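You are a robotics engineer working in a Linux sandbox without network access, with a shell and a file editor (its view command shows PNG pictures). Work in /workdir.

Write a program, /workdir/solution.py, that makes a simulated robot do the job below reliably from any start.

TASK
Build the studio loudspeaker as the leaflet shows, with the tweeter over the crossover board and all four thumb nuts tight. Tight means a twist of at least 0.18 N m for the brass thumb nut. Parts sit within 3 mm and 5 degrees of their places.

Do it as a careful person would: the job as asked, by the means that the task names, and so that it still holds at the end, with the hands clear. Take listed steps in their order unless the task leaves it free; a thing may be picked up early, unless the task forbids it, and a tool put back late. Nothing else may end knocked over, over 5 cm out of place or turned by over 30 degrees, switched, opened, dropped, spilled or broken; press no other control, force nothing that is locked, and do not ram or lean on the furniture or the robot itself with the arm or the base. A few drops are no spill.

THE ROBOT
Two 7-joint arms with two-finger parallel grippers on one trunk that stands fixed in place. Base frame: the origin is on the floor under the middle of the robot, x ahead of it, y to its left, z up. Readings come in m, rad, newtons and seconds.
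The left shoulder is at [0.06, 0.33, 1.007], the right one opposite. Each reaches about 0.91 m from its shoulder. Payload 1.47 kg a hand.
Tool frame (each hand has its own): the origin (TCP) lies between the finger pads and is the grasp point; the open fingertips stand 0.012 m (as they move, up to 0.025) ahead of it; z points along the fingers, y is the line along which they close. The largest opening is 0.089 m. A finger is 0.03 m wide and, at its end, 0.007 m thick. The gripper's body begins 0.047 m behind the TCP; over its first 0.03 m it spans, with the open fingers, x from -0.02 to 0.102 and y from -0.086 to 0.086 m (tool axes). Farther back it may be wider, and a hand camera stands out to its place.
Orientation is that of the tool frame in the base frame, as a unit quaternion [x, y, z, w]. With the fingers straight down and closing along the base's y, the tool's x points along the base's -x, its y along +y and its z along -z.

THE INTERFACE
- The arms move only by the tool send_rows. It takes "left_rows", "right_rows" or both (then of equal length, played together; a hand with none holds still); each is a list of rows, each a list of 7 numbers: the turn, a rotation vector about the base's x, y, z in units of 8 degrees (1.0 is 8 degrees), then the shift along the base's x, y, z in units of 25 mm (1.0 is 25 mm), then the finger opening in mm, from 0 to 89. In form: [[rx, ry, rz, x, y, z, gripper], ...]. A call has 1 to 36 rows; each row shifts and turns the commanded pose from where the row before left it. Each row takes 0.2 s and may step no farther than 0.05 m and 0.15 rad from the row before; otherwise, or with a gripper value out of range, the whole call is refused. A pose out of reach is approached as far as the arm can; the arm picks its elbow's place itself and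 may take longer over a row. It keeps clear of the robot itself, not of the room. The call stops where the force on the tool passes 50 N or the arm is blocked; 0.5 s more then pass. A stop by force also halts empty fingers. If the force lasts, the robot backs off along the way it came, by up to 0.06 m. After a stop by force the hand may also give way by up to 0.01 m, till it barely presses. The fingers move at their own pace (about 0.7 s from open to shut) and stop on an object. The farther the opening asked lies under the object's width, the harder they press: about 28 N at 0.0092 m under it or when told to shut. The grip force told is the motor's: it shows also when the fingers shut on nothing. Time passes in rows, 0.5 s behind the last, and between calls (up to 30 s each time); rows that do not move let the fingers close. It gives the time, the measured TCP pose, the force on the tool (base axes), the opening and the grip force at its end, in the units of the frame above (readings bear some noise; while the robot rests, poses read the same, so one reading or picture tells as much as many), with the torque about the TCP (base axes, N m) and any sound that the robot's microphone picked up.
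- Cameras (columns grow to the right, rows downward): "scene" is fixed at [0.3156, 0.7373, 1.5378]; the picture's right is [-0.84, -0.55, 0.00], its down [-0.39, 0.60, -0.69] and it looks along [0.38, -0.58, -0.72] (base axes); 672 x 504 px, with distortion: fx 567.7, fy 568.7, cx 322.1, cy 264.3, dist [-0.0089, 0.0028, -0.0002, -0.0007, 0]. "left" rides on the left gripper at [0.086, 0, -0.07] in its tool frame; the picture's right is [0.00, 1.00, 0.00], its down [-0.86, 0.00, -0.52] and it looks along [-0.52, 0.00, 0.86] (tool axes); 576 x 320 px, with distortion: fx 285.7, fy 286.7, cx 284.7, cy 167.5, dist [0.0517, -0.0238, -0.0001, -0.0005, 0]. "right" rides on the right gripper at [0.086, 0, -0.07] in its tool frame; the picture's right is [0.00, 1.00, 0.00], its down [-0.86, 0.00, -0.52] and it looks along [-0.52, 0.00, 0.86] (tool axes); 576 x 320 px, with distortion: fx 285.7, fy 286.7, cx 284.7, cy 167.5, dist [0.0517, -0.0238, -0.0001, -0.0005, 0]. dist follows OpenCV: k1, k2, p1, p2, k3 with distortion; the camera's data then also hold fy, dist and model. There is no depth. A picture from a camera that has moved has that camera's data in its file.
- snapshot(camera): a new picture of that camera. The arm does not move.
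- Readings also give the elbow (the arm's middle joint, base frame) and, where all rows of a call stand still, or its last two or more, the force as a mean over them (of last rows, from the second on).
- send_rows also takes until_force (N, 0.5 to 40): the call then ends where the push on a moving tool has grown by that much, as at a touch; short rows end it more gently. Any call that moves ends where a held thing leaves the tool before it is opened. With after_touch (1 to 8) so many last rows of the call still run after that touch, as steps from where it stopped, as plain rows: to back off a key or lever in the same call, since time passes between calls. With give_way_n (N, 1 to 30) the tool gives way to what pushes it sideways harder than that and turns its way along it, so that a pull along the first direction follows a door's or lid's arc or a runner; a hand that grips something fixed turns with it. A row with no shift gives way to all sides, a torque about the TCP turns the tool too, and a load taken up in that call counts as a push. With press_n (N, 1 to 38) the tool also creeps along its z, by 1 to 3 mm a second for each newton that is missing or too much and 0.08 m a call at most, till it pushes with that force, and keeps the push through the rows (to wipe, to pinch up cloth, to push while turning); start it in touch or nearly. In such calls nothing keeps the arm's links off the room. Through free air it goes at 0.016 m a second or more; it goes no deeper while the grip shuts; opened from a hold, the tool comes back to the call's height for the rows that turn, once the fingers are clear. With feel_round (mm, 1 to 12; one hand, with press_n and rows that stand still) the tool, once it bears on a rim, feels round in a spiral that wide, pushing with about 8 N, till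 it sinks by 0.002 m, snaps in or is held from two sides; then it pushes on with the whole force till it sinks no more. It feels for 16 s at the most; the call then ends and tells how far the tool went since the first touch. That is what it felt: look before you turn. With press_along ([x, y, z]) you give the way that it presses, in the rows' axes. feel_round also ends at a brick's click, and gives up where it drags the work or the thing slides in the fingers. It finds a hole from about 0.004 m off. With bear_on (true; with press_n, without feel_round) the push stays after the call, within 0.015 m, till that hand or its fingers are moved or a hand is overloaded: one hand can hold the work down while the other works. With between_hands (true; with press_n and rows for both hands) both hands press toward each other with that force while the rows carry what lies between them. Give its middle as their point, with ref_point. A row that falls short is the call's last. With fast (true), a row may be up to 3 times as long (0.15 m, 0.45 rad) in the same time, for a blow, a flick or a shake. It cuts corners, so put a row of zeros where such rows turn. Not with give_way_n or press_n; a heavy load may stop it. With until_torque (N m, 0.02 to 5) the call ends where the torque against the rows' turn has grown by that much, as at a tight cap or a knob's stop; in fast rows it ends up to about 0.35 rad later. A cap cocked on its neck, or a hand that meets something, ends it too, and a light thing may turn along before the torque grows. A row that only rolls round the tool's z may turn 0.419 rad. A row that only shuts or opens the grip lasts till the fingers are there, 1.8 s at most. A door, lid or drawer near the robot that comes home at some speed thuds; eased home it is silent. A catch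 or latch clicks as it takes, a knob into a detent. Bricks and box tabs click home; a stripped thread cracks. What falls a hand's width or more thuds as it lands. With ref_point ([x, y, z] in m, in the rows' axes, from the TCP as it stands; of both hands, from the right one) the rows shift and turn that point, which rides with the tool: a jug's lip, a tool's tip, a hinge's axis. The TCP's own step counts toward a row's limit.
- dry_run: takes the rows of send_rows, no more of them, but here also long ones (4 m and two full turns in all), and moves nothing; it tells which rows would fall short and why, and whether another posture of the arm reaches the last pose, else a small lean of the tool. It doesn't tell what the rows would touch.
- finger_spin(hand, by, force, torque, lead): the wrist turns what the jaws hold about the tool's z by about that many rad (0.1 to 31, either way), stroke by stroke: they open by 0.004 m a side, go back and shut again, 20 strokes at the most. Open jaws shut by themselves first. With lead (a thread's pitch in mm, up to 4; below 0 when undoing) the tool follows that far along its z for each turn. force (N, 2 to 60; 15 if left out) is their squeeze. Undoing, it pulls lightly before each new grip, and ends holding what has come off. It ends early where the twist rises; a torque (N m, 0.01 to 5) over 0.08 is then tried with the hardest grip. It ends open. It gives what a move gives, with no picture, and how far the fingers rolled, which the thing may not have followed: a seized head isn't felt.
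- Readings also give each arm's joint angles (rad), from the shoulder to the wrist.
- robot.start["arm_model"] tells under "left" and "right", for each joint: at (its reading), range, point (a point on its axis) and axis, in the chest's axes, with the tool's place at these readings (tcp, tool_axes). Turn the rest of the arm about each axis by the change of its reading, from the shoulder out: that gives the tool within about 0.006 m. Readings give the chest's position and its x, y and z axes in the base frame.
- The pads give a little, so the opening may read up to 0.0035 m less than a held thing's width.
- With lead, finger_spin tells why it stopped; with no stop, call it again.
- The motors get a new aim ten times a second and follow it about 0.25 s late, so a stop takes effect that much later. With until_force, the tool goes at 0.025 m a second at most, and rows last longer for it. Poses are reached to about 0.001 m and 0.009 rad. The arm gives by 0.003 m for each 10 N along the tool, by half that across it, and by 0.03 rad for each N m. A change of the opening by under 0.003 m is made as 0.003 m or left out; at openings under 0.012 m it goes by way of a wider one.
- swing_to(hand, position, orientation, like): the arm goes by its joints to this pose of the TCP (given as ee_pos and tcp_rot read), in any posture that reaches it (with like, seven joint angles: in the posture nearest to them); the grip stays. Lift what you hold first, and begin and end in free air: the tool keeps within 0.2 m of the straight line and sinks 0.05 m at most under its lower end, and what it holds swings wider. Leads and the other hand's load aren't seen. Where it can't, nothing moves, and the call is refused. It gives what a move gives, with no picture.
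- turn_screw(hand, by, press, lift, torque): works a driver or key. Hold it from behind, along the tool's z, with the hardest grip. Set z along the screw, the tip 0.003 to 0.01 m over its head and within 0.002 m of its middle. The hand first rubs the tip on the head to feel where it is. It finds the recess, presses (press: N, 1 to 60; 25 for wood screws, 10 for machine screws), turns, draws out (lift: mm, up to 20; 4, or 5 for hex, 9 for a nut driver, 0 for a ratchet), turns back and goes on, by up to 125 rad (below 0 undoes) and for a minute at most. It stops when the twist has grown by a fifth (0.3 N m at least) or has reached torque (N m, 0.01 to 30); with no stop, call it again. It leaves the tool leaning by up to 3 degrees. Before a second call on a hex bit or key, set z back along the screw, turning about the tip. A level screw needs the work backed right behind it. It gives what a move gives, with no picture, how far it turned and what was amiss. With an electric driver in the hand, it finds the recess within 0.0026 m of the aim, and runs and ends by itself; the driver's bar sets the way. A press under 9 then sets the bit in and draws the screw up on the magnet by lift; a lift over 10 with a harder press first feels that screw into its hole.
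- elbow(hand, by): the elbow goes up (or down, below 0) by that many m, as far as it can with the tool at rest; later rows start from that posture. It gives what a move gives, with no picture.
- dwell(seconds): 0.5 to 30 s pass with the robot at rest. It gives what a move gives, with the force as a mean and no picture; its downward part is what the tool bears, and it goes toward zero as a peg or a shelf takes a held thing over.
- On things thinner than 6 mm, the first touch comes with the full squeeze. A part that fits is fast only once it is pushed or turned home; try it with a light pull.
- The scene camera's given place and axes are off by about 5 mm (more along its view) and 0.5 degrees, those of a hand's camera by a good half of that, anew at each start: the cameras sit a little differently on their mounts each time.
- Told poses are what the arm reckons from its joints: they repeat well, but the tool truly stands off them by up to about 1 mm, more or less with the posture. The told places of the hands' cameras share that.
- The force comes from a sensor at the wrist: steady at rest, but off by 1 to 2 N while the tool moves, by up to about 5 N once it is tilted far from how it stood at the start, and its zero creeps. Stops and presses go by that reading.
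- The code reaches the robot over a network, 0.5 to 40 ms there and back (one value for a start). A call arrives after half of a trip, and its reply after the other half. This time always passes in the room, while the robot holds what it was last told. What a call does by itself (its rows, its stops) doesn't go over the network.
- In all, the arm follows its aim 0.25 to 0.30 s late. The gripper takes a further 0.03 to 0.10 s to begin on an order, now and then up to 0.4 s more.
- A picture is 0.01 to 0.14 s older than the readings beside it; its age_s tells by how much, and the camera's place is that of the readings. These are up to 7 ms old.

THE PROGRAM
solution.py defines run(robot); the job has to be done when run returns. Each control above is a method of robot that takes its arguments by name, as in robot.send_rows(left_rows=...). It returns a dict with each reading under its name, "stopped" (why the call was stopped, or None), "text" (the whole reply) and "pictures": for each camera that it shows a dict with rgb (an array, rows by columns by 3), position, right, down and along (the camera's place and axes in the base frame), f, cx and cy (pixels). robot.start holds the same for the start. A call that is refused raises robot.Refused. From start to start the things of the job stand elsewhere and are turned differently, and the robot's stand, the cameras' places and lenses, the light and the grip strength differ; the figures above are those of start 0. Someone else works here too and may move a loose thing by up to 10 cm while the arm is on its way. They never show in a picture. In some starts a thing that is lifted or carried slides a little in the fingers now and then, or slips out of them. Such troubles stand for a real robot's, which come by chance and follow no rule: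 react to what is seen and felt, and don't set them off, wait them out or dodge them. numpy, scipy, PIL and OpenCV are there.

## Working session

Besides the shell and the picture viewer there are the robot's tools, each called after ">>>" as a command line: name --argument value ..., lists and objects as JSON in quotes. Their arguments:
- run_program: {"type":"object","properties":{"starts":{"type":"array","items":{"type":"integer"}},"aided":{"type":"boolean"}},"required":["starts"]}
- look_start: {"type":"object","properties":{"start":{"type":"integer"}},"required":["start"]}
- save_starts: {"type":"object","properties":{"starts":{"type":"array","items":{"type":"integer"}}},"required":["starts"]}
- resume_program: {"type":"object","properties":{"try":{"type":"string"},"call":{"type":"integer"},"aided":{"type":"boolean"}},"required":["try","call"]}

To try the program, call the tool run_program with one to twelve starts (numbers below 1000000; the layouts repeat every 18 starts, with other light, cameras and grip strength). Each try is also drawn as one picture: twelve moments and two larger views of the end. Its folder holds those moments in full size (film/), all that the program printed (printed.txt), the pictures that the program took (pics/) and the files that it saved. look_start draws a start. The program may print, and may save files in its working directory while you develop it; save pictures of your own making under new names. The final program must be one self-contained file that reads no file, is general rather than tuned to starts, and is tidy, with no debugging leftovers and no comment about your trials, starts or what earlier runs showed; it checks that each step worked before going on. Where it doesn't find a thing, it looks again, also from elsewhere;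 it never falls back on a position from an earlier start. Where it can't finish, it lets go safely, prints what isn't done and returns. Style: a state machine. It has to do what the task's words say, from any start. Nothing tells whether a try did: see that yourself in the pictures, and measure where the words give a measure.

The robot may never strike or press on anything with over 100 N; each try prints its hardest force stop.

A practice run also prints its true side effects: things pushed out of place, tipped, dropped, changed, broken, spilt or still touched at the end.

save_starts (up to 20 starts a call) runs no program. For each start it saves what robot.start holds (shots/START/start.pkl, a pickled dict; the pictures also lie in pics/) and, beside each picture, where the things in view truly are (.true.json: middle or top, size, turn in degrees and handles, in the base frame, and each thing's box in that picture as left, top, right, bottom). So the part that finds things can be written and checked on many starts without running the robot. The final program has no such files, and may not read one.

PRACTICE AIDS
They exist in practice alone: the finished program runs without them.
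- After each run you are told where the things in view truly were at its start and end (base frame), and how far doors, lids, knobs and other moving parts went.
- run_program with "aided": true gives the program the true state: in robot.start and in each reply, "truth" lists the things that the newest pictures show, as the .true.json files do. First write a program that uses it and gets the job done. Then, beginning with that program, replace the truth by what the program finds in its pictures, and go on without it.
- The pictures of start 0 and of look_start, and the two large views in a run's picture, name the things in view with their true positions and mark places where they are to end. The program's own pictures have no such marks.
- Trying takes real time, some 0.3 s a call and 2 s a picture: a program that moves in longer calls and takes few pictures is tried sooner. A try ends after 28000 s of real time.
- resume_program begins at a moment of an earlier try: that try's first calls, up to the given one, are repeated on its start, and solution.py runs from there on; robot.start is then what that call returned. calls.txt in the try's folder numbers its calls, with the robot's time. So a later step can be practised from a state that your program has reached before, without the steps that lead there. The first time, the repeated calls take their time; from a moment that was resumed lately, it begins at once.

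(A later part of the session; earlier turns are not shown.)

```bash
cd /workdir; cat src/20_hand.py src/30_vision.py
```

```text
# ----------------------------------------------------------------- the hands

ROW_TURN, ROW_SHIFT, ROWS_PER_CALL = 8 * DEG, 0.025, 36
WIDE_OPEN = 0.089
CAMERA_MOUNT = np.array([0.086, 0.0, -0.07])
CAMERA_TILT = 31.2 * DEG
WRIST_BACK, WRIST_ASIDE, WRIST_REACH, WRIST_FOLD = 0.247, 0.076, 0.638, 0.30
WRIST_ROLL = 140 * DEG
ELBOW_UP = [0.0, -0.2, 0.0, 2.0, 0.0, 1.33, 0.0]


def tip_ahead(opening):
    """How far the fingertips stand ahead of the TCP: they swing on 55 mm links."""
    return np.sqrt(0.055 ** 2 - (opening / 2 - 0.009) ** 2) - 0.030


@lru_cache
def hand_skin(opening):
    return np.vstack([solid.skin(8 * MM if solid.z1 > -0.07 else 14 * MM) for solid in hand_solids(opening)])


class Hand:
    """One arm: tracks its commanded pose and turns pose targets into rows."""

    def __init__(self, robot, side):
        self.robot, self.side = robot, side
        self.sign = 1 if side == "left" else -1
        self.shoulder = np.add(robot.start["arm_model"][side]["point"][0], robot.start["chest position"])
        self.home = Pose(np.array([0.38, self.shoulder[1] + 0.08 * self.sign, 1.04]), FINGERS_DOWN)
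        self.readings = {}
        self.mount_error = np.zeros(6)
        self.balance = (0.0, 0.0, np.log(85))
        self.note(robot.start)
        self.aim, self.opening_aim = self.pose, self.opening

    def note(self, reply):
        prefix = self.side + "_"
        self.readings.update({k[len(prefix):]: v for k, v in reply.items() if k.startswith(prefix)})
        return reply

    @property
    def pose(self):
        return Pose(np.array(self.readings["ee_pos"]), Rotation.from_quat(self.readings["tcp_rot"]).as_matrix())

    @property
    def opening(self):
        return self.readings["opening"]

    @property
    def force(self):
        return np.array(self.readings["ft_force"])

    def roll(self, pose):
        """The wrist's turn at this pose, from the middle of its range."""
        return wrap(split_attitude(pose.R)[0] - bearing(pose.p - self.shoulder))

    def wrist(self, pose):
        """Where the wrist's joints meet at this pose."""
        flange = pose.p - WRIST_BACK * pose.R[:, 2]
        outward = flange - self.shoulder
        outward -= (outward @ pose.R[:, 2]) * pose.R[:, 2]
        return flange - WRIST_ASIDE * outward / norm(outward)

    def spare_reach(self, pose):
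        """How much farther the arm could stretch at this pose; below zero it can't take it."""
        stretch = norm(self.wrist(pose) - self.shoulder)
        return min(WRIST_REACH - stretch, stretch - WRIST_FOLD, 0.1 * (WRIST_ROLL - abs(self.roll(pose))))

    def hull(self, pose, opening):
        """The gripper, the wrist and the forearm as balls: their middles and radii."""
        skin, wrist = pose.apply(hand_skin(round(opening, 3))), self.wrist(pose)
        inward = (self.shoulder - wrist) / norm(self.shoulder - wrist)
        arm = [pose.p - back * pose.R[:, 2] for back in (0.17, 0.21, 0.25)] + [wrist + d * inward for d in (0, 0.06, 0.12)]
        return np.vstack([skin, arm]), np.r_[np.zeros(len(skin)), [0.045] * 3, [0.06] * 3]

    def nearest(self, pose):
        """The pose, drawn toward the shoulder as far as it takes to reach it."""
        while norm(self.wrist(pose) - self.shoulder) > WRIST_REACH:
            pose = pose.shifted(-3 * MM * level(bearing(pose.p - self.shoulder)))
        return pose

    def downward(self, target):
        """The way to a target below: across first, then straight down."""
        return [target.at_height(max(self.aim.p[2], target.p[2])), target]

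    def path(self, start, end, speed, spin):
        """Poses for one row each: eased, and turning the way that the wrist allows."""
        ends = [(bearing(pose.p - self.shoulder) + self.roll(pose), split_attitude(pose.R)[1]) for pose in (start, end)]
        (heading, lean), (to_heading, to_lean) = ends
        angle = np.hypot(to_heading - heading, norm(to_lean - lean))
        count = int(np.ceil(max(norm(end.p - start.p) / speed, angle / spin, 0.01)))
        steps = np.array([0.5] + [1.0] * (count - 1) + [0.5]) if count > 1 else np.ones(1)
        return [Pose(start.p + s * (end.p - start.p),
                     turn(lean + s * (to_lean - lean)) @ attitude(heading + s * (to_heading - heading)))
                for s in np.cumsum(steps) / steps.sum()]

    def play(self, poses, **options):
        """Sends one row for each pose. Returns why it was stopped, if it was."""
        for first in range(0, len(poses), ROWS_PER_CALL):
            rows = []
            for pose in poses[first:first + ROWS_PER_CALL]:
                rows.append([*(turn_vector(pose.R @ self.aim.R.T) / ROW_TURN).tolist(),
                             *((pose.p - self.aim.p) / ROW_SHIFT).tolist(),
                             float(np.clip(self.opening_aim / MM, 0, 89))])
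                self.aim = pose
            reply = self.note(self.robot.send_rows(**{self.side + "_rows": rows}, **options))
            if reply["stopped"] or "press_n" in options or "give_way_n" in options:
                self.aim = self.pose
                return reply["stopped"]
        return None

    def move(self, *targets, speed=0.04, spin=0.12, **options):
        poses, start = [], self.aim
        for target in targets:
            poses += self.path(start, target, speed, spin)
            start = target
        return self.play(poses, **options)

    def go(self, *targets, **options):
        """A move through free air, which has to arrive."""
        stopped = self.move(*targets, **options)
        miss, twist = self.pose.p - self.aim.p, turn_vector(self.pose.R @ self.aim.R.T)
        if stopped or norm(miss) > 6 * MM or norm(twist) > 3 * DEG:
            self.aim = self.pose
            raise Trouble(f"the {self.side} arm did not get where it was sent ({stopped or 'it fell short'})")
        self.aim = self.aim.nudged(0.25 * np.r_[miss, twist])

    def settle(self, target, within=0.4 * MM, **options):
        """Goes to the target and corrects until the reading agrees with it."""
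        self.go(target, **options)
        for attempt in range(6):
            miss = np.r_[target.p - self.pose.p, turn_vector(target.R @ self.pose.R.T)]
            if norm(miss[:2]) < within * (1 + attempt / 6) and norm(miss[3:]) < 0.4 * DEG:
                return
            self.play([self.aim.nudged(0.7 * miss).raised(2 * MM), self.aim.nudged(0.7 * miss)])

    def lower(self, depth, force):
        """Creeps straight down until it touches something. Returns how much of the way is left."""
        start, z = self.aim, self.pose.p[2]
        count = int(np.ceil(depth / (1.3 * MM)))
        self.play([start.raised(-depth * (i + 1) / count) for i in range(count)], until_force=force)
        return depth - (z - self.pose.p[2])

    def set_opening(self, opening):
        self.opening_aim = opening
        self.play([self.aim])

    def swing_home(self):
        """Takes the elbow-up posture, with the wrist in the middle of its range."""
        quaternion = Rotation.from_matrix(self.home.R).as_quat()
        self.note(self.robot.swing_to(hand=self.side, position=self.home.p.tolist(),
                                      orientation=quaternion.tolist(), like=ELBOW_UP))
        self.aim = self.pose

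    def picture(self):
        reply = self.note(self.robot.snapshot(camera=self.side))
        return Picture(reply["pictures"][self.side], self)


# -------------------------------------------------------------------- vision

BOARD_GREEN = np.log([0.70, 0.86])   # red and blue against green on the kit board
GAMMA = 2.2                          # edges are placed in linear light, where blur does not shift them
EDGE_STRENGTH = 0.035                # the weakest step in log colour, for each pixel, that counts as an edge


def soft(value, edge, width):
    return np.clip(0.5 + (value - edge) / (2 * width), 0, 1)


class Picture:
    """A picture of a hand's camera, with the hand's pose at that moment."""

    def __init__(self, data, hand):
        self.data, self.hand = data, hand
        self.tool, self.opening = hand.pose, hand.opening
        axes = np.column_stack([data["right"], data["down"], data["along"]])
        self.told = Pose(np.array(data["position"], float), Rotation.from_matrix(axes).as_matrix())
        rgb = np.asarray(data["rgb"], np.float32)
        self.size = np.array(rgb.shape[1::-1])
        self.tones = cv2.GaussianBlur((rgb + 0.35 * np.median(rgb) + 5) ** GAMMA, (0, 0), 0.6)
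        self.smooth = np.log(cv2.GaussianBlur(rgb, (0, 0), 0.9) + 1.5)
        self.colours = None
        self.unhidden = np.ones(rgb.shape[:2], np.float32)
        for solid in hand_solids(self.opening)[:12]:
            outline = cv2.convexHull(self.project(self.tool.apply(solid.rims()[:, :3])).astype(np.int32))
            cv2.fillConvexPoly(self.unhidden, outline, 0)
        self.unhidden = cv2.erode(self.unhidden, np.ones((9, 9)))

    @property
    def camera(self):
        error = self.hand.mount_error
        return self.told @ Pose(error[:3], turn(error[3:]))

    def project(self, points):
        data, local = self.data, self.camera.local(points)
        depth = np.maximum(local[..., 2], 1e-3)
        x, y = np.clip(local[..., 0] / depth, -1.6, 1.6), np.clip(local[..., 1] / depth, -1.2, 1.2)
        k1, k2, p1, p2, k3 = data["dist"]
        r2 = x * x + y * y
        radial = 1 + r2 * (k1 + r2 * (k2 + r2 * k3))
        return np.stack([data["f"] * (x * radial + 2 * p1 * x * y + p2 * (r2 + 2 * x * x)) + data["cx"],
                         data["fy"] * (y * radial + p1 * (r2 + 2 * y * y) + 2 * p2 * x * y) + data["cy"]], -1)

    def shows(self, points, screens=(), border=4):
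        """Which points lie in the picture, hidden neither by the fingers nor by the bodies in `screens`."""
        pixels = self.project(points)
        seen = ((pixels > border) & (pixels < self.size - 1 - border)).all(-1)
        seen[seen] = (self.clear_of(points[seen], screens)
                      & self.clear_of(points[seen], [(self.tool, hand_solids(self.opening)[:12])], 1.2 * MM))
        return seen

    def clear_of(self, points, bodies, grow=-0.3 * MM):
        clear = np.ones(len(points), bool)
        for pose, solids in bodies:
            eye, local = pose.local(self.camera.p), pose.local(points)
            for solid in solids:
                enter, leave = solid.crossing(eye, local, grow)
                clear &= (enter >= leave) | (enter > 1) | (leave < 0)
        return clear

    def colour(self, name):
        """How much each pixel belongs to a colour class, judged against the green of the kit board."""
        if self.colours is None:
            light = self.smooth.mean(-1)
            red, blue = self.smooth[..., 0] - self.smooth[..., 1], self.smooth[..., 2] - self.smooth[..., 1]
            green = (red < -0.12) & (red > -0.7) & (blue < 0.06) & (red + blue < -0.22)
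            if green.mean() > 0.03:
                self.hand.balance = (np.median(red[green]) - BOARD_GREEN[0], np.median(blue[green]) - BOARD_GREEN[1],
                                     np.percentile(light[green], 65))
            red, blue, light = (a - b for a, b in zip((red, blue, light), self.hand.balance))
            warm, brass = soft(red, 0.04, 0.08), soft(-blue, 0.75, 0.12)
            steel = soft(blue, 0.0, 0.06) * soft(red, -0.4, 0.08) * soft(-red, -0.08, 0.06)
            self.colours = {
                "board": soft(-red, 0.24, 0.06) * soft(red, -0.65, 0.1) * soft(-blue, 0.03, 0.06),
                "circuit": soft(-red, 0.68, 0.12),
                "brass": brass * soft(red, -0.1, 0.1) * soft(-red, -0.45, 0.1),
                "wood": warm * soft(-blue, 0.18, 0.08) * (1 - brass),
                "white": soft(-np.hypot(red + 0.09, blue + 0.02), -0.14, 0.05) * soft(light, 0.33, 0.12),
                "slate": steel * soft(-light, -0.3, 0.12) * soft(light, -1.15, 0.15),
                "dark": steel * soft(-light, 0.45, 0.15),
                "black": soft(-light, 1.0, 0.2)}
        return self.colours[name].astype(np.float32)

    def edges(self, kind, pose, screens):
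        """The edge samples of a thing that this picture should show, in the thing's frame."""
        eye = pose.local(self.camera.p)
        samples = [np.zeros((0, 6)), *kind.marks]
        outlined = kind.solids if kind.outline is None else kind.outline
        if outlined:
            outline = np.vstack([edge for solid in outlined for edge in (solid.rims(), solid.flanks(eye))])
            for solid in outlined:
                enter, leave = solid.crossing(eye, outline[:, :3], -0.15 * MM)
                outline = outline[enter >= leave]
            samples.append(outline)
        samples = np.vstack(samples)
        return samples[self.shows(pose.apply(samples[:, :3]), [(pose, kind.solids), *screens])]

    def find_edges(self, points, tangents, span):
        """Looks across each expected edge for the real one: its pixel, its normal and whether there is one."""
        pixels = self.project(points)
        along = self.project(points + 1e-4 * tangents) - pixels
        along /= norm(along)[:, None] + 1e-12
        across = along[:, ::-1] * (1, -1)
        offsets = np.arange(-span - 1, span + 1.01, 0.5)
        profile = 0
        for aside in (-1, 0, 1):
            at = ((pixels + aside * along)[:, None] + offsets[:, None] * across[:, None]).astype(np.float32)
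            profile = profile + cv2.remap(self.tones, at[..., 0], at[..., 1], cv2.INTER_CUBIC,
                                          borderMode=cv2.BORDER_REPLICATE).clip(1)
        step, offsets = profile[:, 2:] - profile[:, :-2], offsets[1:-1]
        slope = norm(step / profile.mean(1, keepdims=True))
        contrast = norm(step / (GAMMA * profile[:, 1:-1]))[:, 1:-1]
        contrast *= (slope[:, 1:-1] >= slope[:, :-2]) & (slope[:, 1:-1] >= slope[:, 2:])
        rows, best = np.arange(len(pixels)), np.argmax(contrast * np.exp(-(offsets[1:-1] / span) ** 2), 1)
        before, top, after = (slope[rows, best + k] for k in range(3))
        offset = offsets[best + 1] + 0.25 * np.clip((before - after) / np.minimum(before - 2 * top + after, -1e-9), -1, 1)
        found = contrast[rows, best] > np.maximum(EDGE_STRENGTH, 0.2 * contrast.max(1))
        return pixels + offset[:, None] * across, across, found


ON_A_SURFACE = np.array([0.02, 0.02, 1e-5, 1e-5, 1e-5, 0.3])


@dataclass
class Fit:
    pose: Pose
    quality: float       # the share of the expected edges that were found in place
    count: int           # how many edge samples should have been in view


def fit_edges(kind, pose, pictures, freedom=ON_A_SURFACE, axes=np.eye(3), screens=(), spans=(7, 5, 3, 2, 2),
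              calibrate=False):
    """Moves a thing's model onto its edges in the pictures.

    `freedom` tells how far it may be off, along and about `axes`. With `calibrate`, the error
    of the camera's mount is solved for as well.
    """
    hand = pictures[0].hand
    scale = np.r_[freedom, [0.003] * 3, [0.006] * 3] if calibrate else np.asarray(freedom, float)
    pivot = pose @ UPRIGHT.shifted(kind.middle)

    def moved(x):
        change = x * scale
        if calibrate:
            hand.mount_error = change[6:]
        return pivot.nudged(np.r_[axes @ change[:3], axes @ change[3:6]]) @ pivot.inverse() @ pose

    def misses(x):
        now = moved(x)
        return np.concatenate([((picture.project(now.apply(points)) - pixels) * across).sum(1)
                               for picture, points, pixels, across in matches])

    x = np.zeros(len(scale))
    if calibrate:
        x[6:] = hand.mount_error / scale[6:]
    for span in spans:
        now, matches, count = moved(x), [], 0
        for picture in pictures:
            samples = picture.edges(kind, now, screens)
            count += len(samples)
            if len(samples):
                pixels, across, found = picture.find_edges(now.apply(samples[:, :3]), samples[:, 3:] @ now.R.T, span)
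                matches.append((picture, samples[found, :3], pixels[found], across[found]))
        if sum(len(match[1]) for match in matches) < 8:
            return Fit(pose, 0.0, count)
        for _ in range(4):
            miss = misses(x)
            slopes = np.stack([(misses(x + 1e-4 * unit) - miss) / 1e-4 for unit in np.eye(len(x))], 1)
            weighted = slopes.T / (1 + (miss / (0.25 * span)) ** 2)
            x = x - np.linalg.solve(weighted @ slopes + np.eye(len(x)), weighted @ miss + x)
    return Fit(moved(x), float((np.abs(misses(x)) < 0.8).sum() / count), count)


class Overhead:
    """Pictures laid onto level planes over a stretch of the bench, to find things by their colours."""

    def __init__(self, pictures, centre, reach, cell, screens=()):
        self.pictures, self.cell, self.screens = pictures, cell, screens
        self.grid = np.stack(np.meshgrid(*[np.arange(c - r, c + r, cell) for c, r in zip(centre, reach)],
                                         indexing="ij"), -1)

    def views(self, colour, z):
        """For each picture: how much each cell has the colour, and how well the picture shows the cell."""
        points = np.dstack([self.grid, np.full(self.grid.shape[:2], z)])
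        for picture in self.pictures:
            at, sight = picture.project(points).astype(np.float32), picture.camera.p - points
            share, free = (cv2.remap(image, at, None, cv2.INTER_LINEAR)
                           for image in (picture.colour(colour), picture.unhidden))
            free[free > 0] *= picture.clear_of(points[free > 0], self.screens)
            yield share, free * (sight[..., 2] / norm(sight)).astype(np.float32) ** 6

    def plane(self, colour, z):
        shares, weights = map(np.array, zip(*self.views(colour, z)))
        return (shares * weights).sum(0) / (weights.sum(0) + 1e-6), (weights.sum(0) > 1e-3).astype(np.float32)

    def disagreement(self, colour, z):
        """How much the pictures differ about this colour if it lies at this height."""
        shares, weights = map(np.array, zip(*self.views(colour, z)))
        mean = (shares * weights).sum(0) / (weights.sum(0) + 1e-6)
        return (weights * (shares - mean) ** 2).sum() / ((weights * shares).sum() + 1e-6)

    def candidates(self, kind, floor, count=3, least=0.45):
        """The likeliest poses of a thing that stands at the height `floor`, best first."""
        half = int((kind.radius + 0.02) / self.cell) + 2
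        steps = np.arange(-half, half + 1) * self.cell
        stencil = np.stack(np.meshgrid(steps, steps, [0.0], indexing="ij"), -1)[:, :, 0]
        yaws = np.arange(0, kind.symmetry, 1.6 * self.cell / kind.radius) if kind.symmetry else [0.0]
        maps = [self.plane(patch.colour, floor + patch.z) for patch in kind.patches]
        best, best_yaw = np.zeros(self.grid.shape[:2]), np.zeros(self.grid.shape[:2])
        for yaw in yaws:
            local, score = stencil @ turn(yaw * UP), 1.0
            for patch, (share, seen) in zip(kind.patches, maps):
                mask = np.any([s.side_distance(local) < 0 for s in patch.inside], 0)
                for solid in patch.outside:
                    mask &= solid.side_distance(local) > 0
                mask = mask.astype(np.float32) / mask.sum()
                agree = cv2.filter2D(share if patch.present else seen - share, -1, mask, borderType=cv2.BORDER_CONSTANT)
                shown = cv2.filter2D(seen, -1, mask, borderType=cv2.BORDER_CONSTANT)
                unseen = 0.3 if patch.present else 0.6
                score = score * np.clip((agree + 0.25 * unseen * (1 - shown)) / (0.25 + 0.75 * shown), 0, 1)
            best_yaw = np.where(score > best, yaw, best_yaw)
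            best = np.maximum(best, score)
        found = []
        for _ in range(count):
            at = np.unravel_index(np.argmax(best), best.shape)
            if best[at] ** (2 / len(maps)) < least:
                break
            found.append((best[at] ** (2 / len(maps)), Pose.flat(*self.grid[at], floor, wrap(best_yaw[at]))))
            best[norm(self.grid - self.grid[at]) < min(1.5 * kind.radius, 0.03)] = 0
        return found
```

```bash
cd /workdir; cat src/40_bench.py src/50_plan.py
```

```text
# ------------------------------------------------------- what lies on the bench

ENOUGH_ROOM = 12 * MM
LEAST_CONFIDENCE = 0.42      # colour score times edge quality, for a thing to count as found
PLATE_RISER = 16 * MM


class Bench:
    """Where each thing of the kit lies, as far as it is known."""

    def __init__(self):
        self.board, self.cabinet = Thing(KIT_BOARD), Thing(CABINET)
        self.parts = [Thing(kind) for kind in LEAFLET_ORDER]

    def part(self, kind):
        return next(part for part in self.parts if part.kind is kind)

    @property
    def loose(self):
        return [part for part in self.parts if not part.seat]

    @property
    def missing(self):
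        return [thing for thing in (self.cabinet, *self.loose) if not thing.pose]

    def seats(self, kind):
        """The free places of this sort of part, in the cabinet's frame."""
        taken = [part.seat for part in self.parts]
        return [seat for seat in (NUT_SEATS if kind is NUT else [kind.seat]) if seat not in taken]

    def put_cabinet(self, pose):
        self.cabinet.pose = pose
        for part in self.parts:
            if part.seat:
                part.pose = pose @ part.seat

    def when_due(self, thing, cabinet_pose, pose):
        """A copy of the bench, and the part in it at `pose`, as they will be when it is that part's turn."""
        other, index = Bench(), self.parts.index(thing)
        other.board, other.parts = self.board, [replace(part) for part in self.parts]
        for part in other.parts[:LEAFLET_ORDER.index(thing.kind)]:
            part.seat = part.kind.seat
        other.put_cabinet(cabinet_pose)
        other.parts[index].pose = pose
        return other, other.parts[index]

    def things(self, *ignore):
        return [thing for thing in (self.cabinet, *self.parts) if thing.pose and thing not in ignore]

    def bodies(self, *ignore):
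        """All that stands up from the board."""
        return [(self.board.pose, KIT_BOARD.solids[1:]), *(thing.body() for thing in self.things(*ignore))]

    def room(self, points, radii, *ignore):
        """How far these balls keep from everything, up to what is enough. They may come nearer to the board."""
        over = min((solid.distance(self.board.pose.local(points)) - radii).min() for solid in (TABLE, KIT_BOARD.solids[0]))
        least = min(ENOUGH_ROOM, 6 * (over - 1.2 * MM))
        for pose, solids in self.bodies(*ignore):
            local = pose.local(points)
            size = max(np.hypot(abs(s.x) + s.hx, abs(s.y) + s.hy) + s.r for s in solids) + ENOUGH_ROOM
            near = (local[:, 2] - radii < max(s.z1 for s in solids) + ENOUGH_ROOM) & (norm(local[:, :2]) - radii < size)
            if near.any():
                least = min(least, *((solid.distance(local[near]) - radii[near]).min() for solid in solids))
        return least

    def floor(self, point):
        """The height of the board, or of the table beside it, under a point."""
        on_board = KIT_BOARD.solids[0].side_distance(self.board.pose.local(point)) < 0
        return self.board.pose.p[2] + (0 if on_board else TABLE.z1)

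    def stand(self, kind, point):
        """The height at which a thing's foot rests here."""
        return self.floor(point) + (PLATE_RISER if kind in (BAFFLE, FACE_PLATE) else 0)

    @property
    def safe_height(self):
        """A height over everything on the bench."""
        return self.board.pose.p[2] + CABINET.height + 0.016

    def sightings(self, thing, pictures, centre, reach):
        """The places where the pictures show a thing of this sort that is not accounted for, best first."""
        kind, others = thing.kind, self.things(thing)
        screens = [other.body() for other in others if other is self.cabinet]
        overhead = Overhead(pictures, centre, reach, np.clip(kind.radius / 16, 2 * MM, 5 * MM), screens)
        found = []
        for score, guess in overhead.candidates(kind, self.stand(kind, self.board.pose.p), 8 if kind is NUT else 3):
            if any(other.covers(guess.p) for other in others):
                continue
            top = guess.p + kind.patches[0].z * UP
            views = sorted((picture for picture in pictures if picture.shows(top[None], border=-20)[0]),
                           key=lambda picture: norm((picture.camera.p - top)[:2]))[:3] or pictures[:3]
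            sight = top - views[0].camera.p
            guess = guess.shifted(sight / sight[2] * (self.stand(kind, guess.p) - guess.p[2]))
            fit = max((fit_edges(kind, guess @ rest, views, screens=[other.body() for other in others])
                       for rest in kind.rests), key=lambda fit: fit.quality)
            trace("  sighting", kind.name, fit.pose.p, round(fit.pose.tilt / DEG), round(score, 2), round(fit.quality, 2))  #D
            if score * fit.quality > LEAST_CONFIDENCE:
                found.append((score * fit.quality, fit.pose))
        return [pose for _, pose in sorted(found, key=lambda entry: -entry[0])]

    def search(self, pictures):
        """Looks for all missing things, the big ones first."""
        for kind in sorted({thing.kind for thing in self.missing}, key=lambda kind: -kind.radius):
            lost = [thing for thing in self.missing if thing.kind is kind]
            poses = self.sightings(lost[0], pictures, self.board.pose.p + (0.025, 0, 0), (0.24, 0.55))
            for thing, pose in zip(lost, poses):
                thing.pose = pose


# ------------------------------------------------------------------ planning

HEADINGS = np.arange(0, 360, 15) * DEG
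LEANS = [0, 8, 16, 24, 32, 40, 48, 58]
TUMBLE_LEANS = [58, -32]      # a right angle apart; at both the hand keeps off the board
LEAST_ROOM, GOOD_ROOM = 1.5 * MM, 5 * MM
RELEASE_PLAY = 7 * MM


@dataclass
class Move:
    """One hand takes a thing and brings it somewhere."""
    hand: Hand
    thing: Thing
    grasp: Pose                  # the tool in the thing's frame
    target: Pose
    room: float
    seat: Pose = None            # set if the target is a place in the cabinet
    route: tuple = ()            # the poses that the cabinet is slid through


def grasps(thing, lean):
    """Tool poses in the thing's frame, with the fingers closing level and leaning by `lean`."""
    kind, pose = thing.kind, thing.pose
    under_pad = max(PAD_DEPTH * np.cos(lean) + 10 * MM * abs(np.sin(lean)), 15 * MM * abs(np.sin(lean)))
    if pose.tilt < 20 * DEG:
        pad = pose.apply(kind.grip_at) + UP * (under_pad - (3 * MM if kind is NUT and lean else 0))
        headings = pose.yaw + np.array(kind.grip_headings or HEADINGS)
    else:
        on_side = pose.tilt < 135 * DEG
        pad = thing.middle + 2 * MM * pose.R[:, 2]
        pad[2] = max(pad[2], thing.middle[2] - (kind.radius if on_side else 6 * MM) + under_pad + 2.5 * MM)
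        headings = bearing(pose.R[:, 2]) + np.array([0, np.pi]) if on_side else HEADINGS
    for heading in headings:
        R = attitude(heading, lean, heading)
        yield pose.inverse() @ Pose(pad - (tip_ahead(kind.grip_width) - PAD_DEPTH) * R[:, 2], R)


def lifted(bench, thing, grasp, pose):
    """The tool's pose over `pose` at which the thing and the fingers pass over everything."""
    tool = pose @ grasp
    lowest = min(tool.apply(hand_skin(thing.kind.grip_width))[:, 2].min(),
                 *(pose.apply(solid.rims()[:, :3])[:, 2].min() for solid in thing.kind.solids))
    return tool.raised(max(bench.safe_height - lowest, 0.02))


def room_at(bench, hand, thing, grasp, pose, play):
    """The least of the arm's spare reach and the hand's clearance, holding a thing at this pose."""
    tool = pose @ grasp
    reach = hand.spare_reach(tool)
    if reach > 0:
        reach = min(reach, hand.spare_reach(lifted(bench, thing, grasp, pose)))
    if reach < 0:
        return reach
    if thing.kind.grip_headings and bench.cabinet.covers(pose.p):
        clear = ENOUGH_ROOM      # these parts have but one grip, and it suits their places
    else:
        clear = bench.room(*hand.hull(tool, thing.kind.grip_width + play), thing)
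    return min(reach + LEAST_ROOM, clear) - 0.5 * MM * hand.roll(tool) ** 2 * (clear > GOOD_ROOM)


def best_move(bench, hands, thing, targets, leans):
    """The roomiest way to bring a thing to one of the targets, with as little lean as will do."""
    best = None
    for lean in leans:
        picks = [(room_at(bench, hand, thing, grasp, thing.pose, thing.kind.grip_play), hand, grasp)
                 for hand in hands for grasp in grasps(thing, lean * DEG)]
        for pick_room, hand, grasp in sorted(picks, key=lambda pick: -pick[0])[:12]:
            if pick_room <= (best.room if best else LEAST_ROOM):
                break
            for target in targets(grasp):
                room = min(pick_room, room_at(bench, hand, thing, grasp, target, RELEASE_PLAY))
                if room > (best.room if best else LEAST_ROOM):
                    best = Move(hand, thing, grasp, target, room)
            if best and not thing.kind.symmetry:
                break
        if best and best.room > GOOD_ROOM - lean * 0.2 * MM:
            break
    return best


def turned(kind, pose):
    """All the poses in which a thing fills the same place."""
    yaws = np.arange(0, 6, kind.symmetry) if kind.symmetry else HEADINGS
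    return [pose @ Pose.flat(0, 0, 0, yaw) for yaw in yaws]


def plan_fitting(bench, hands, thing):
    """A move straight into the cabinet."""
    if thing.pose.tilt > 20 * DEG:
        return None
    for seat in bench.seats(thing.kind):
        targets = turned(thing.kind, bench.cabinet.pose @ seat)
        move = best_move(bench, hands, thing, lambda grasp: targets, [0] if thing.kind is NUT else LEANS[:4])
        if move:
            return replace(move, seat=seat)
    return None


def plan_setting_down(bench, hands, thing, spot, tumble):
    """A move to a spot on the board. With `tumble`, the thing is tipped a right angle toward upright."""
    def targets(grasp):
        tool = thing.pose @ grasp
        heading, lean = split_attitude(tool.R)
        lean = lean @ level(heading - np.pi / 2)
        if tumble:
            lean -= np.sign(lean) * np.pi / 2
        for heading in HEADINGS:
            R = attitude(heading, lean, heading) @ grasp.R.T
            rest = min(thing.kind.rests, key=lambda rest: abs(rest.R[2, 2] - R[2, 2]))
            if not tumble or R[2, 2] > thing.pose.R[2, 2] + 0.5:
                yield Pose(spot + UP * rest.apply(thing.kind.middle)[2] - R @ thing.kind.middle, R)

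    return best_move(bench, hands, thing, targets, TUMBLE_LEANS if tumble else LEANS)


def free_spots(bench, thing, keep_clear=()):
    """Spots on the board with room for a thing, the roomiest and nearest first."""
    board = bench.board.pose
    grid = np.stack(np.meshgrid(np.arange(-0.155, 0.03, 0.015), np.arange(-0.42, 0.43, 0.015), [0.0]), -1).reshape(-1, 3)
    spots = board.apply(grid)
    room = np.minimum(-3 * KIT_BOARD.solids[0].side_distance(grid) - 2 * thing.kind.radius, 0.06 + thing.kind.radius)
    for pose, solids in [*bench.bodies(thing), *keep_clear]:
        for solid in solids:
            room = np.minimum(room, solid.side_distance(pose.local(spots)) - 0.25 * solid.z1)
    room -= thing.kind.radius
    merit = room - 0.05 * norm(spots - thing.middle) - 0.05 * np.abs(spots[:, 1])
    chosen = []
    for index in np.argsort(-merit):
        if room[index] > 5 * MM and all(norm(spots[index] - spot) > 0.04 for spot in chosen):
            chosen.append(spots[index])
    return chosen


def plan_relay(bench, hands, thing, route=()):
    """A move that makes a part fit to be fitted: upright, within a hand's reach and off the cabinet's route."""
    keep_clear = [(pose, (slab(70, 110, 0, 124),)) for pose in sweep(route)]
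    makeshift = None
    for tumble in (True, False) if thing.pose.tilt > 20 * DEG else (False,):
        for spot in free_spots(bench, thing, keep_clear):
            move = plan_setting_down(bench, hands, thing, spot, tumble)
            if move and can_go_on(hands, *bench.when_due(thing, (route or [bench.cabinet.pose])[-1], move.target)):
                return move
            makeshift = makeshift or move
            if not can_pick(bench, hands, thing, TUMBLE_LEANS if tumble else LEANS):
                break
    return makeshift


def can_go_on(hands, bench, thing):
    if thing.pose.tilt < 20 * DEG:
        return plan_fitting(bench, hands, thing)
    return plan_setting_down(bench, hands, thing, np.r_[thing.middle[:2], bench.floor(thing.middle)], True)


def can_pick(bench, hands, thing, leans=LEANS, room=LEAST_ROOM):
    return any(room_at(bench, hand, thing, grasp, thing.pose, thing.kind.grip_play) > room
               for lean in leans for grasp in grasps(thing, lean * DEG) for hand in hands)


def stud_reach(hands, cabinet_pose):
    """The spare reach at the worst of the studs, for the hand that is better placed there."""
    over = [cabinet_pose.apply(seat.p) + 0.055 * UP for seat in NUT_SEATS]
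    return min(max(hand.spare_reach(Pose(point, FINGERS_DOWN)) for hand in hands) for point in over)


def sweep(route):
    """The cabinet's poses, closely spaced, along a route."""
    return [Pose(a.p + share * (b.p - a.p), b.R) for a, b in zip(route, route[1:])
            for share in np.linspace(0, 1, 2 + int(norm(b.p - a.p) / 0.015))]


def gap(body, poses):
    """How near the cabinet comes to a body while it passes through these poses."""
    pose, solids = body
    rim = pose.apply(np.vstack([solid.rims()[::2, :3] for solid in solids]))
    return min(CABINET.solids[0].side_distance(at.local(rim)).min() for at in poses)


def plan_slide(bench, hands):
    """Finds where the cabinet should stand, so that every stud and every loose part can be reached.

    Returns the route there and the parts that lie in the way, or None if it stands well as it is.
    """
    start, board = bench.cabinet.pose, bench.board.pose
    fixed = [(board, KIT_BOARD.solids[1:]), *(bench.part(kind).body() for kind in (BAFFLE, FACE_PLATE))]
    movable = [part for part in bench.loose if part.kind not in (BAFFLE, FACE_PLATE)]
    far = [part for part in movable if part.middle[0] > start.p[0]]

    def serves(pose, room):
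        futures = (bench.when_due(part, pose, part.pose) for part in far)
        return all(can_pick(then, hands, part, room=room) for then, part in futures)

    if stud_reach(hands, start) > 0 and serves(start, LEAST_ROOM):
        return None
    options = []
    for x in np.arange(-0.095, 0.06, 0.008):
        for y in np.arange(-0.16, 0.161, 0.008):
            end = Pose.flat(*board.apply((x, y, 0))[:2], start.p[2], start.yaw)
            reach = stud_reach(hands, end)
            if reach < 4 * MM or min(gap(body, [end]) for body in fixed) < 5 * MM:
                continue
            here = board.local(start.p)
            for aside in (y, here[1], np.clip(y, -0.035, 0.035)):
                route = [start, *(Pose(np.r_[board.apply((u, aside, 0))[:2], start.p[2]], start.R) for u in (here[0], x)), end]
                poses = sweep(route)
                if min(gap(body, poses) for body in fixed) > min(5 * MM, *(gap(body, [start]) for body in fixed)) - 1e-6:
                    in_way = [part for part in movable if part not in far and
                              (gap(part.body(), poses) < 6 * MM or gap(part.body(), [end]) < 18 * MM)]
                    cost = 0.03 * len(in_way) + 0.3 * norm(end.p - start.p) - min(reach, 0.02)
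                    options.append((cost, route, in_way))
                    break
    options.sort(key=lambda option: option[0])
    tried = []
    for _, route, in_way in options:
        if all(norm(route[-1].p - place) > 0.015 for place in tried):
            if serves(route[-1], GOOD_ROOM):
                return route, in_way
            tried.append(route[-1].p)
    if options and stud_reach(hands, start) <= 0:
        return options[0][1:]
    return None
```

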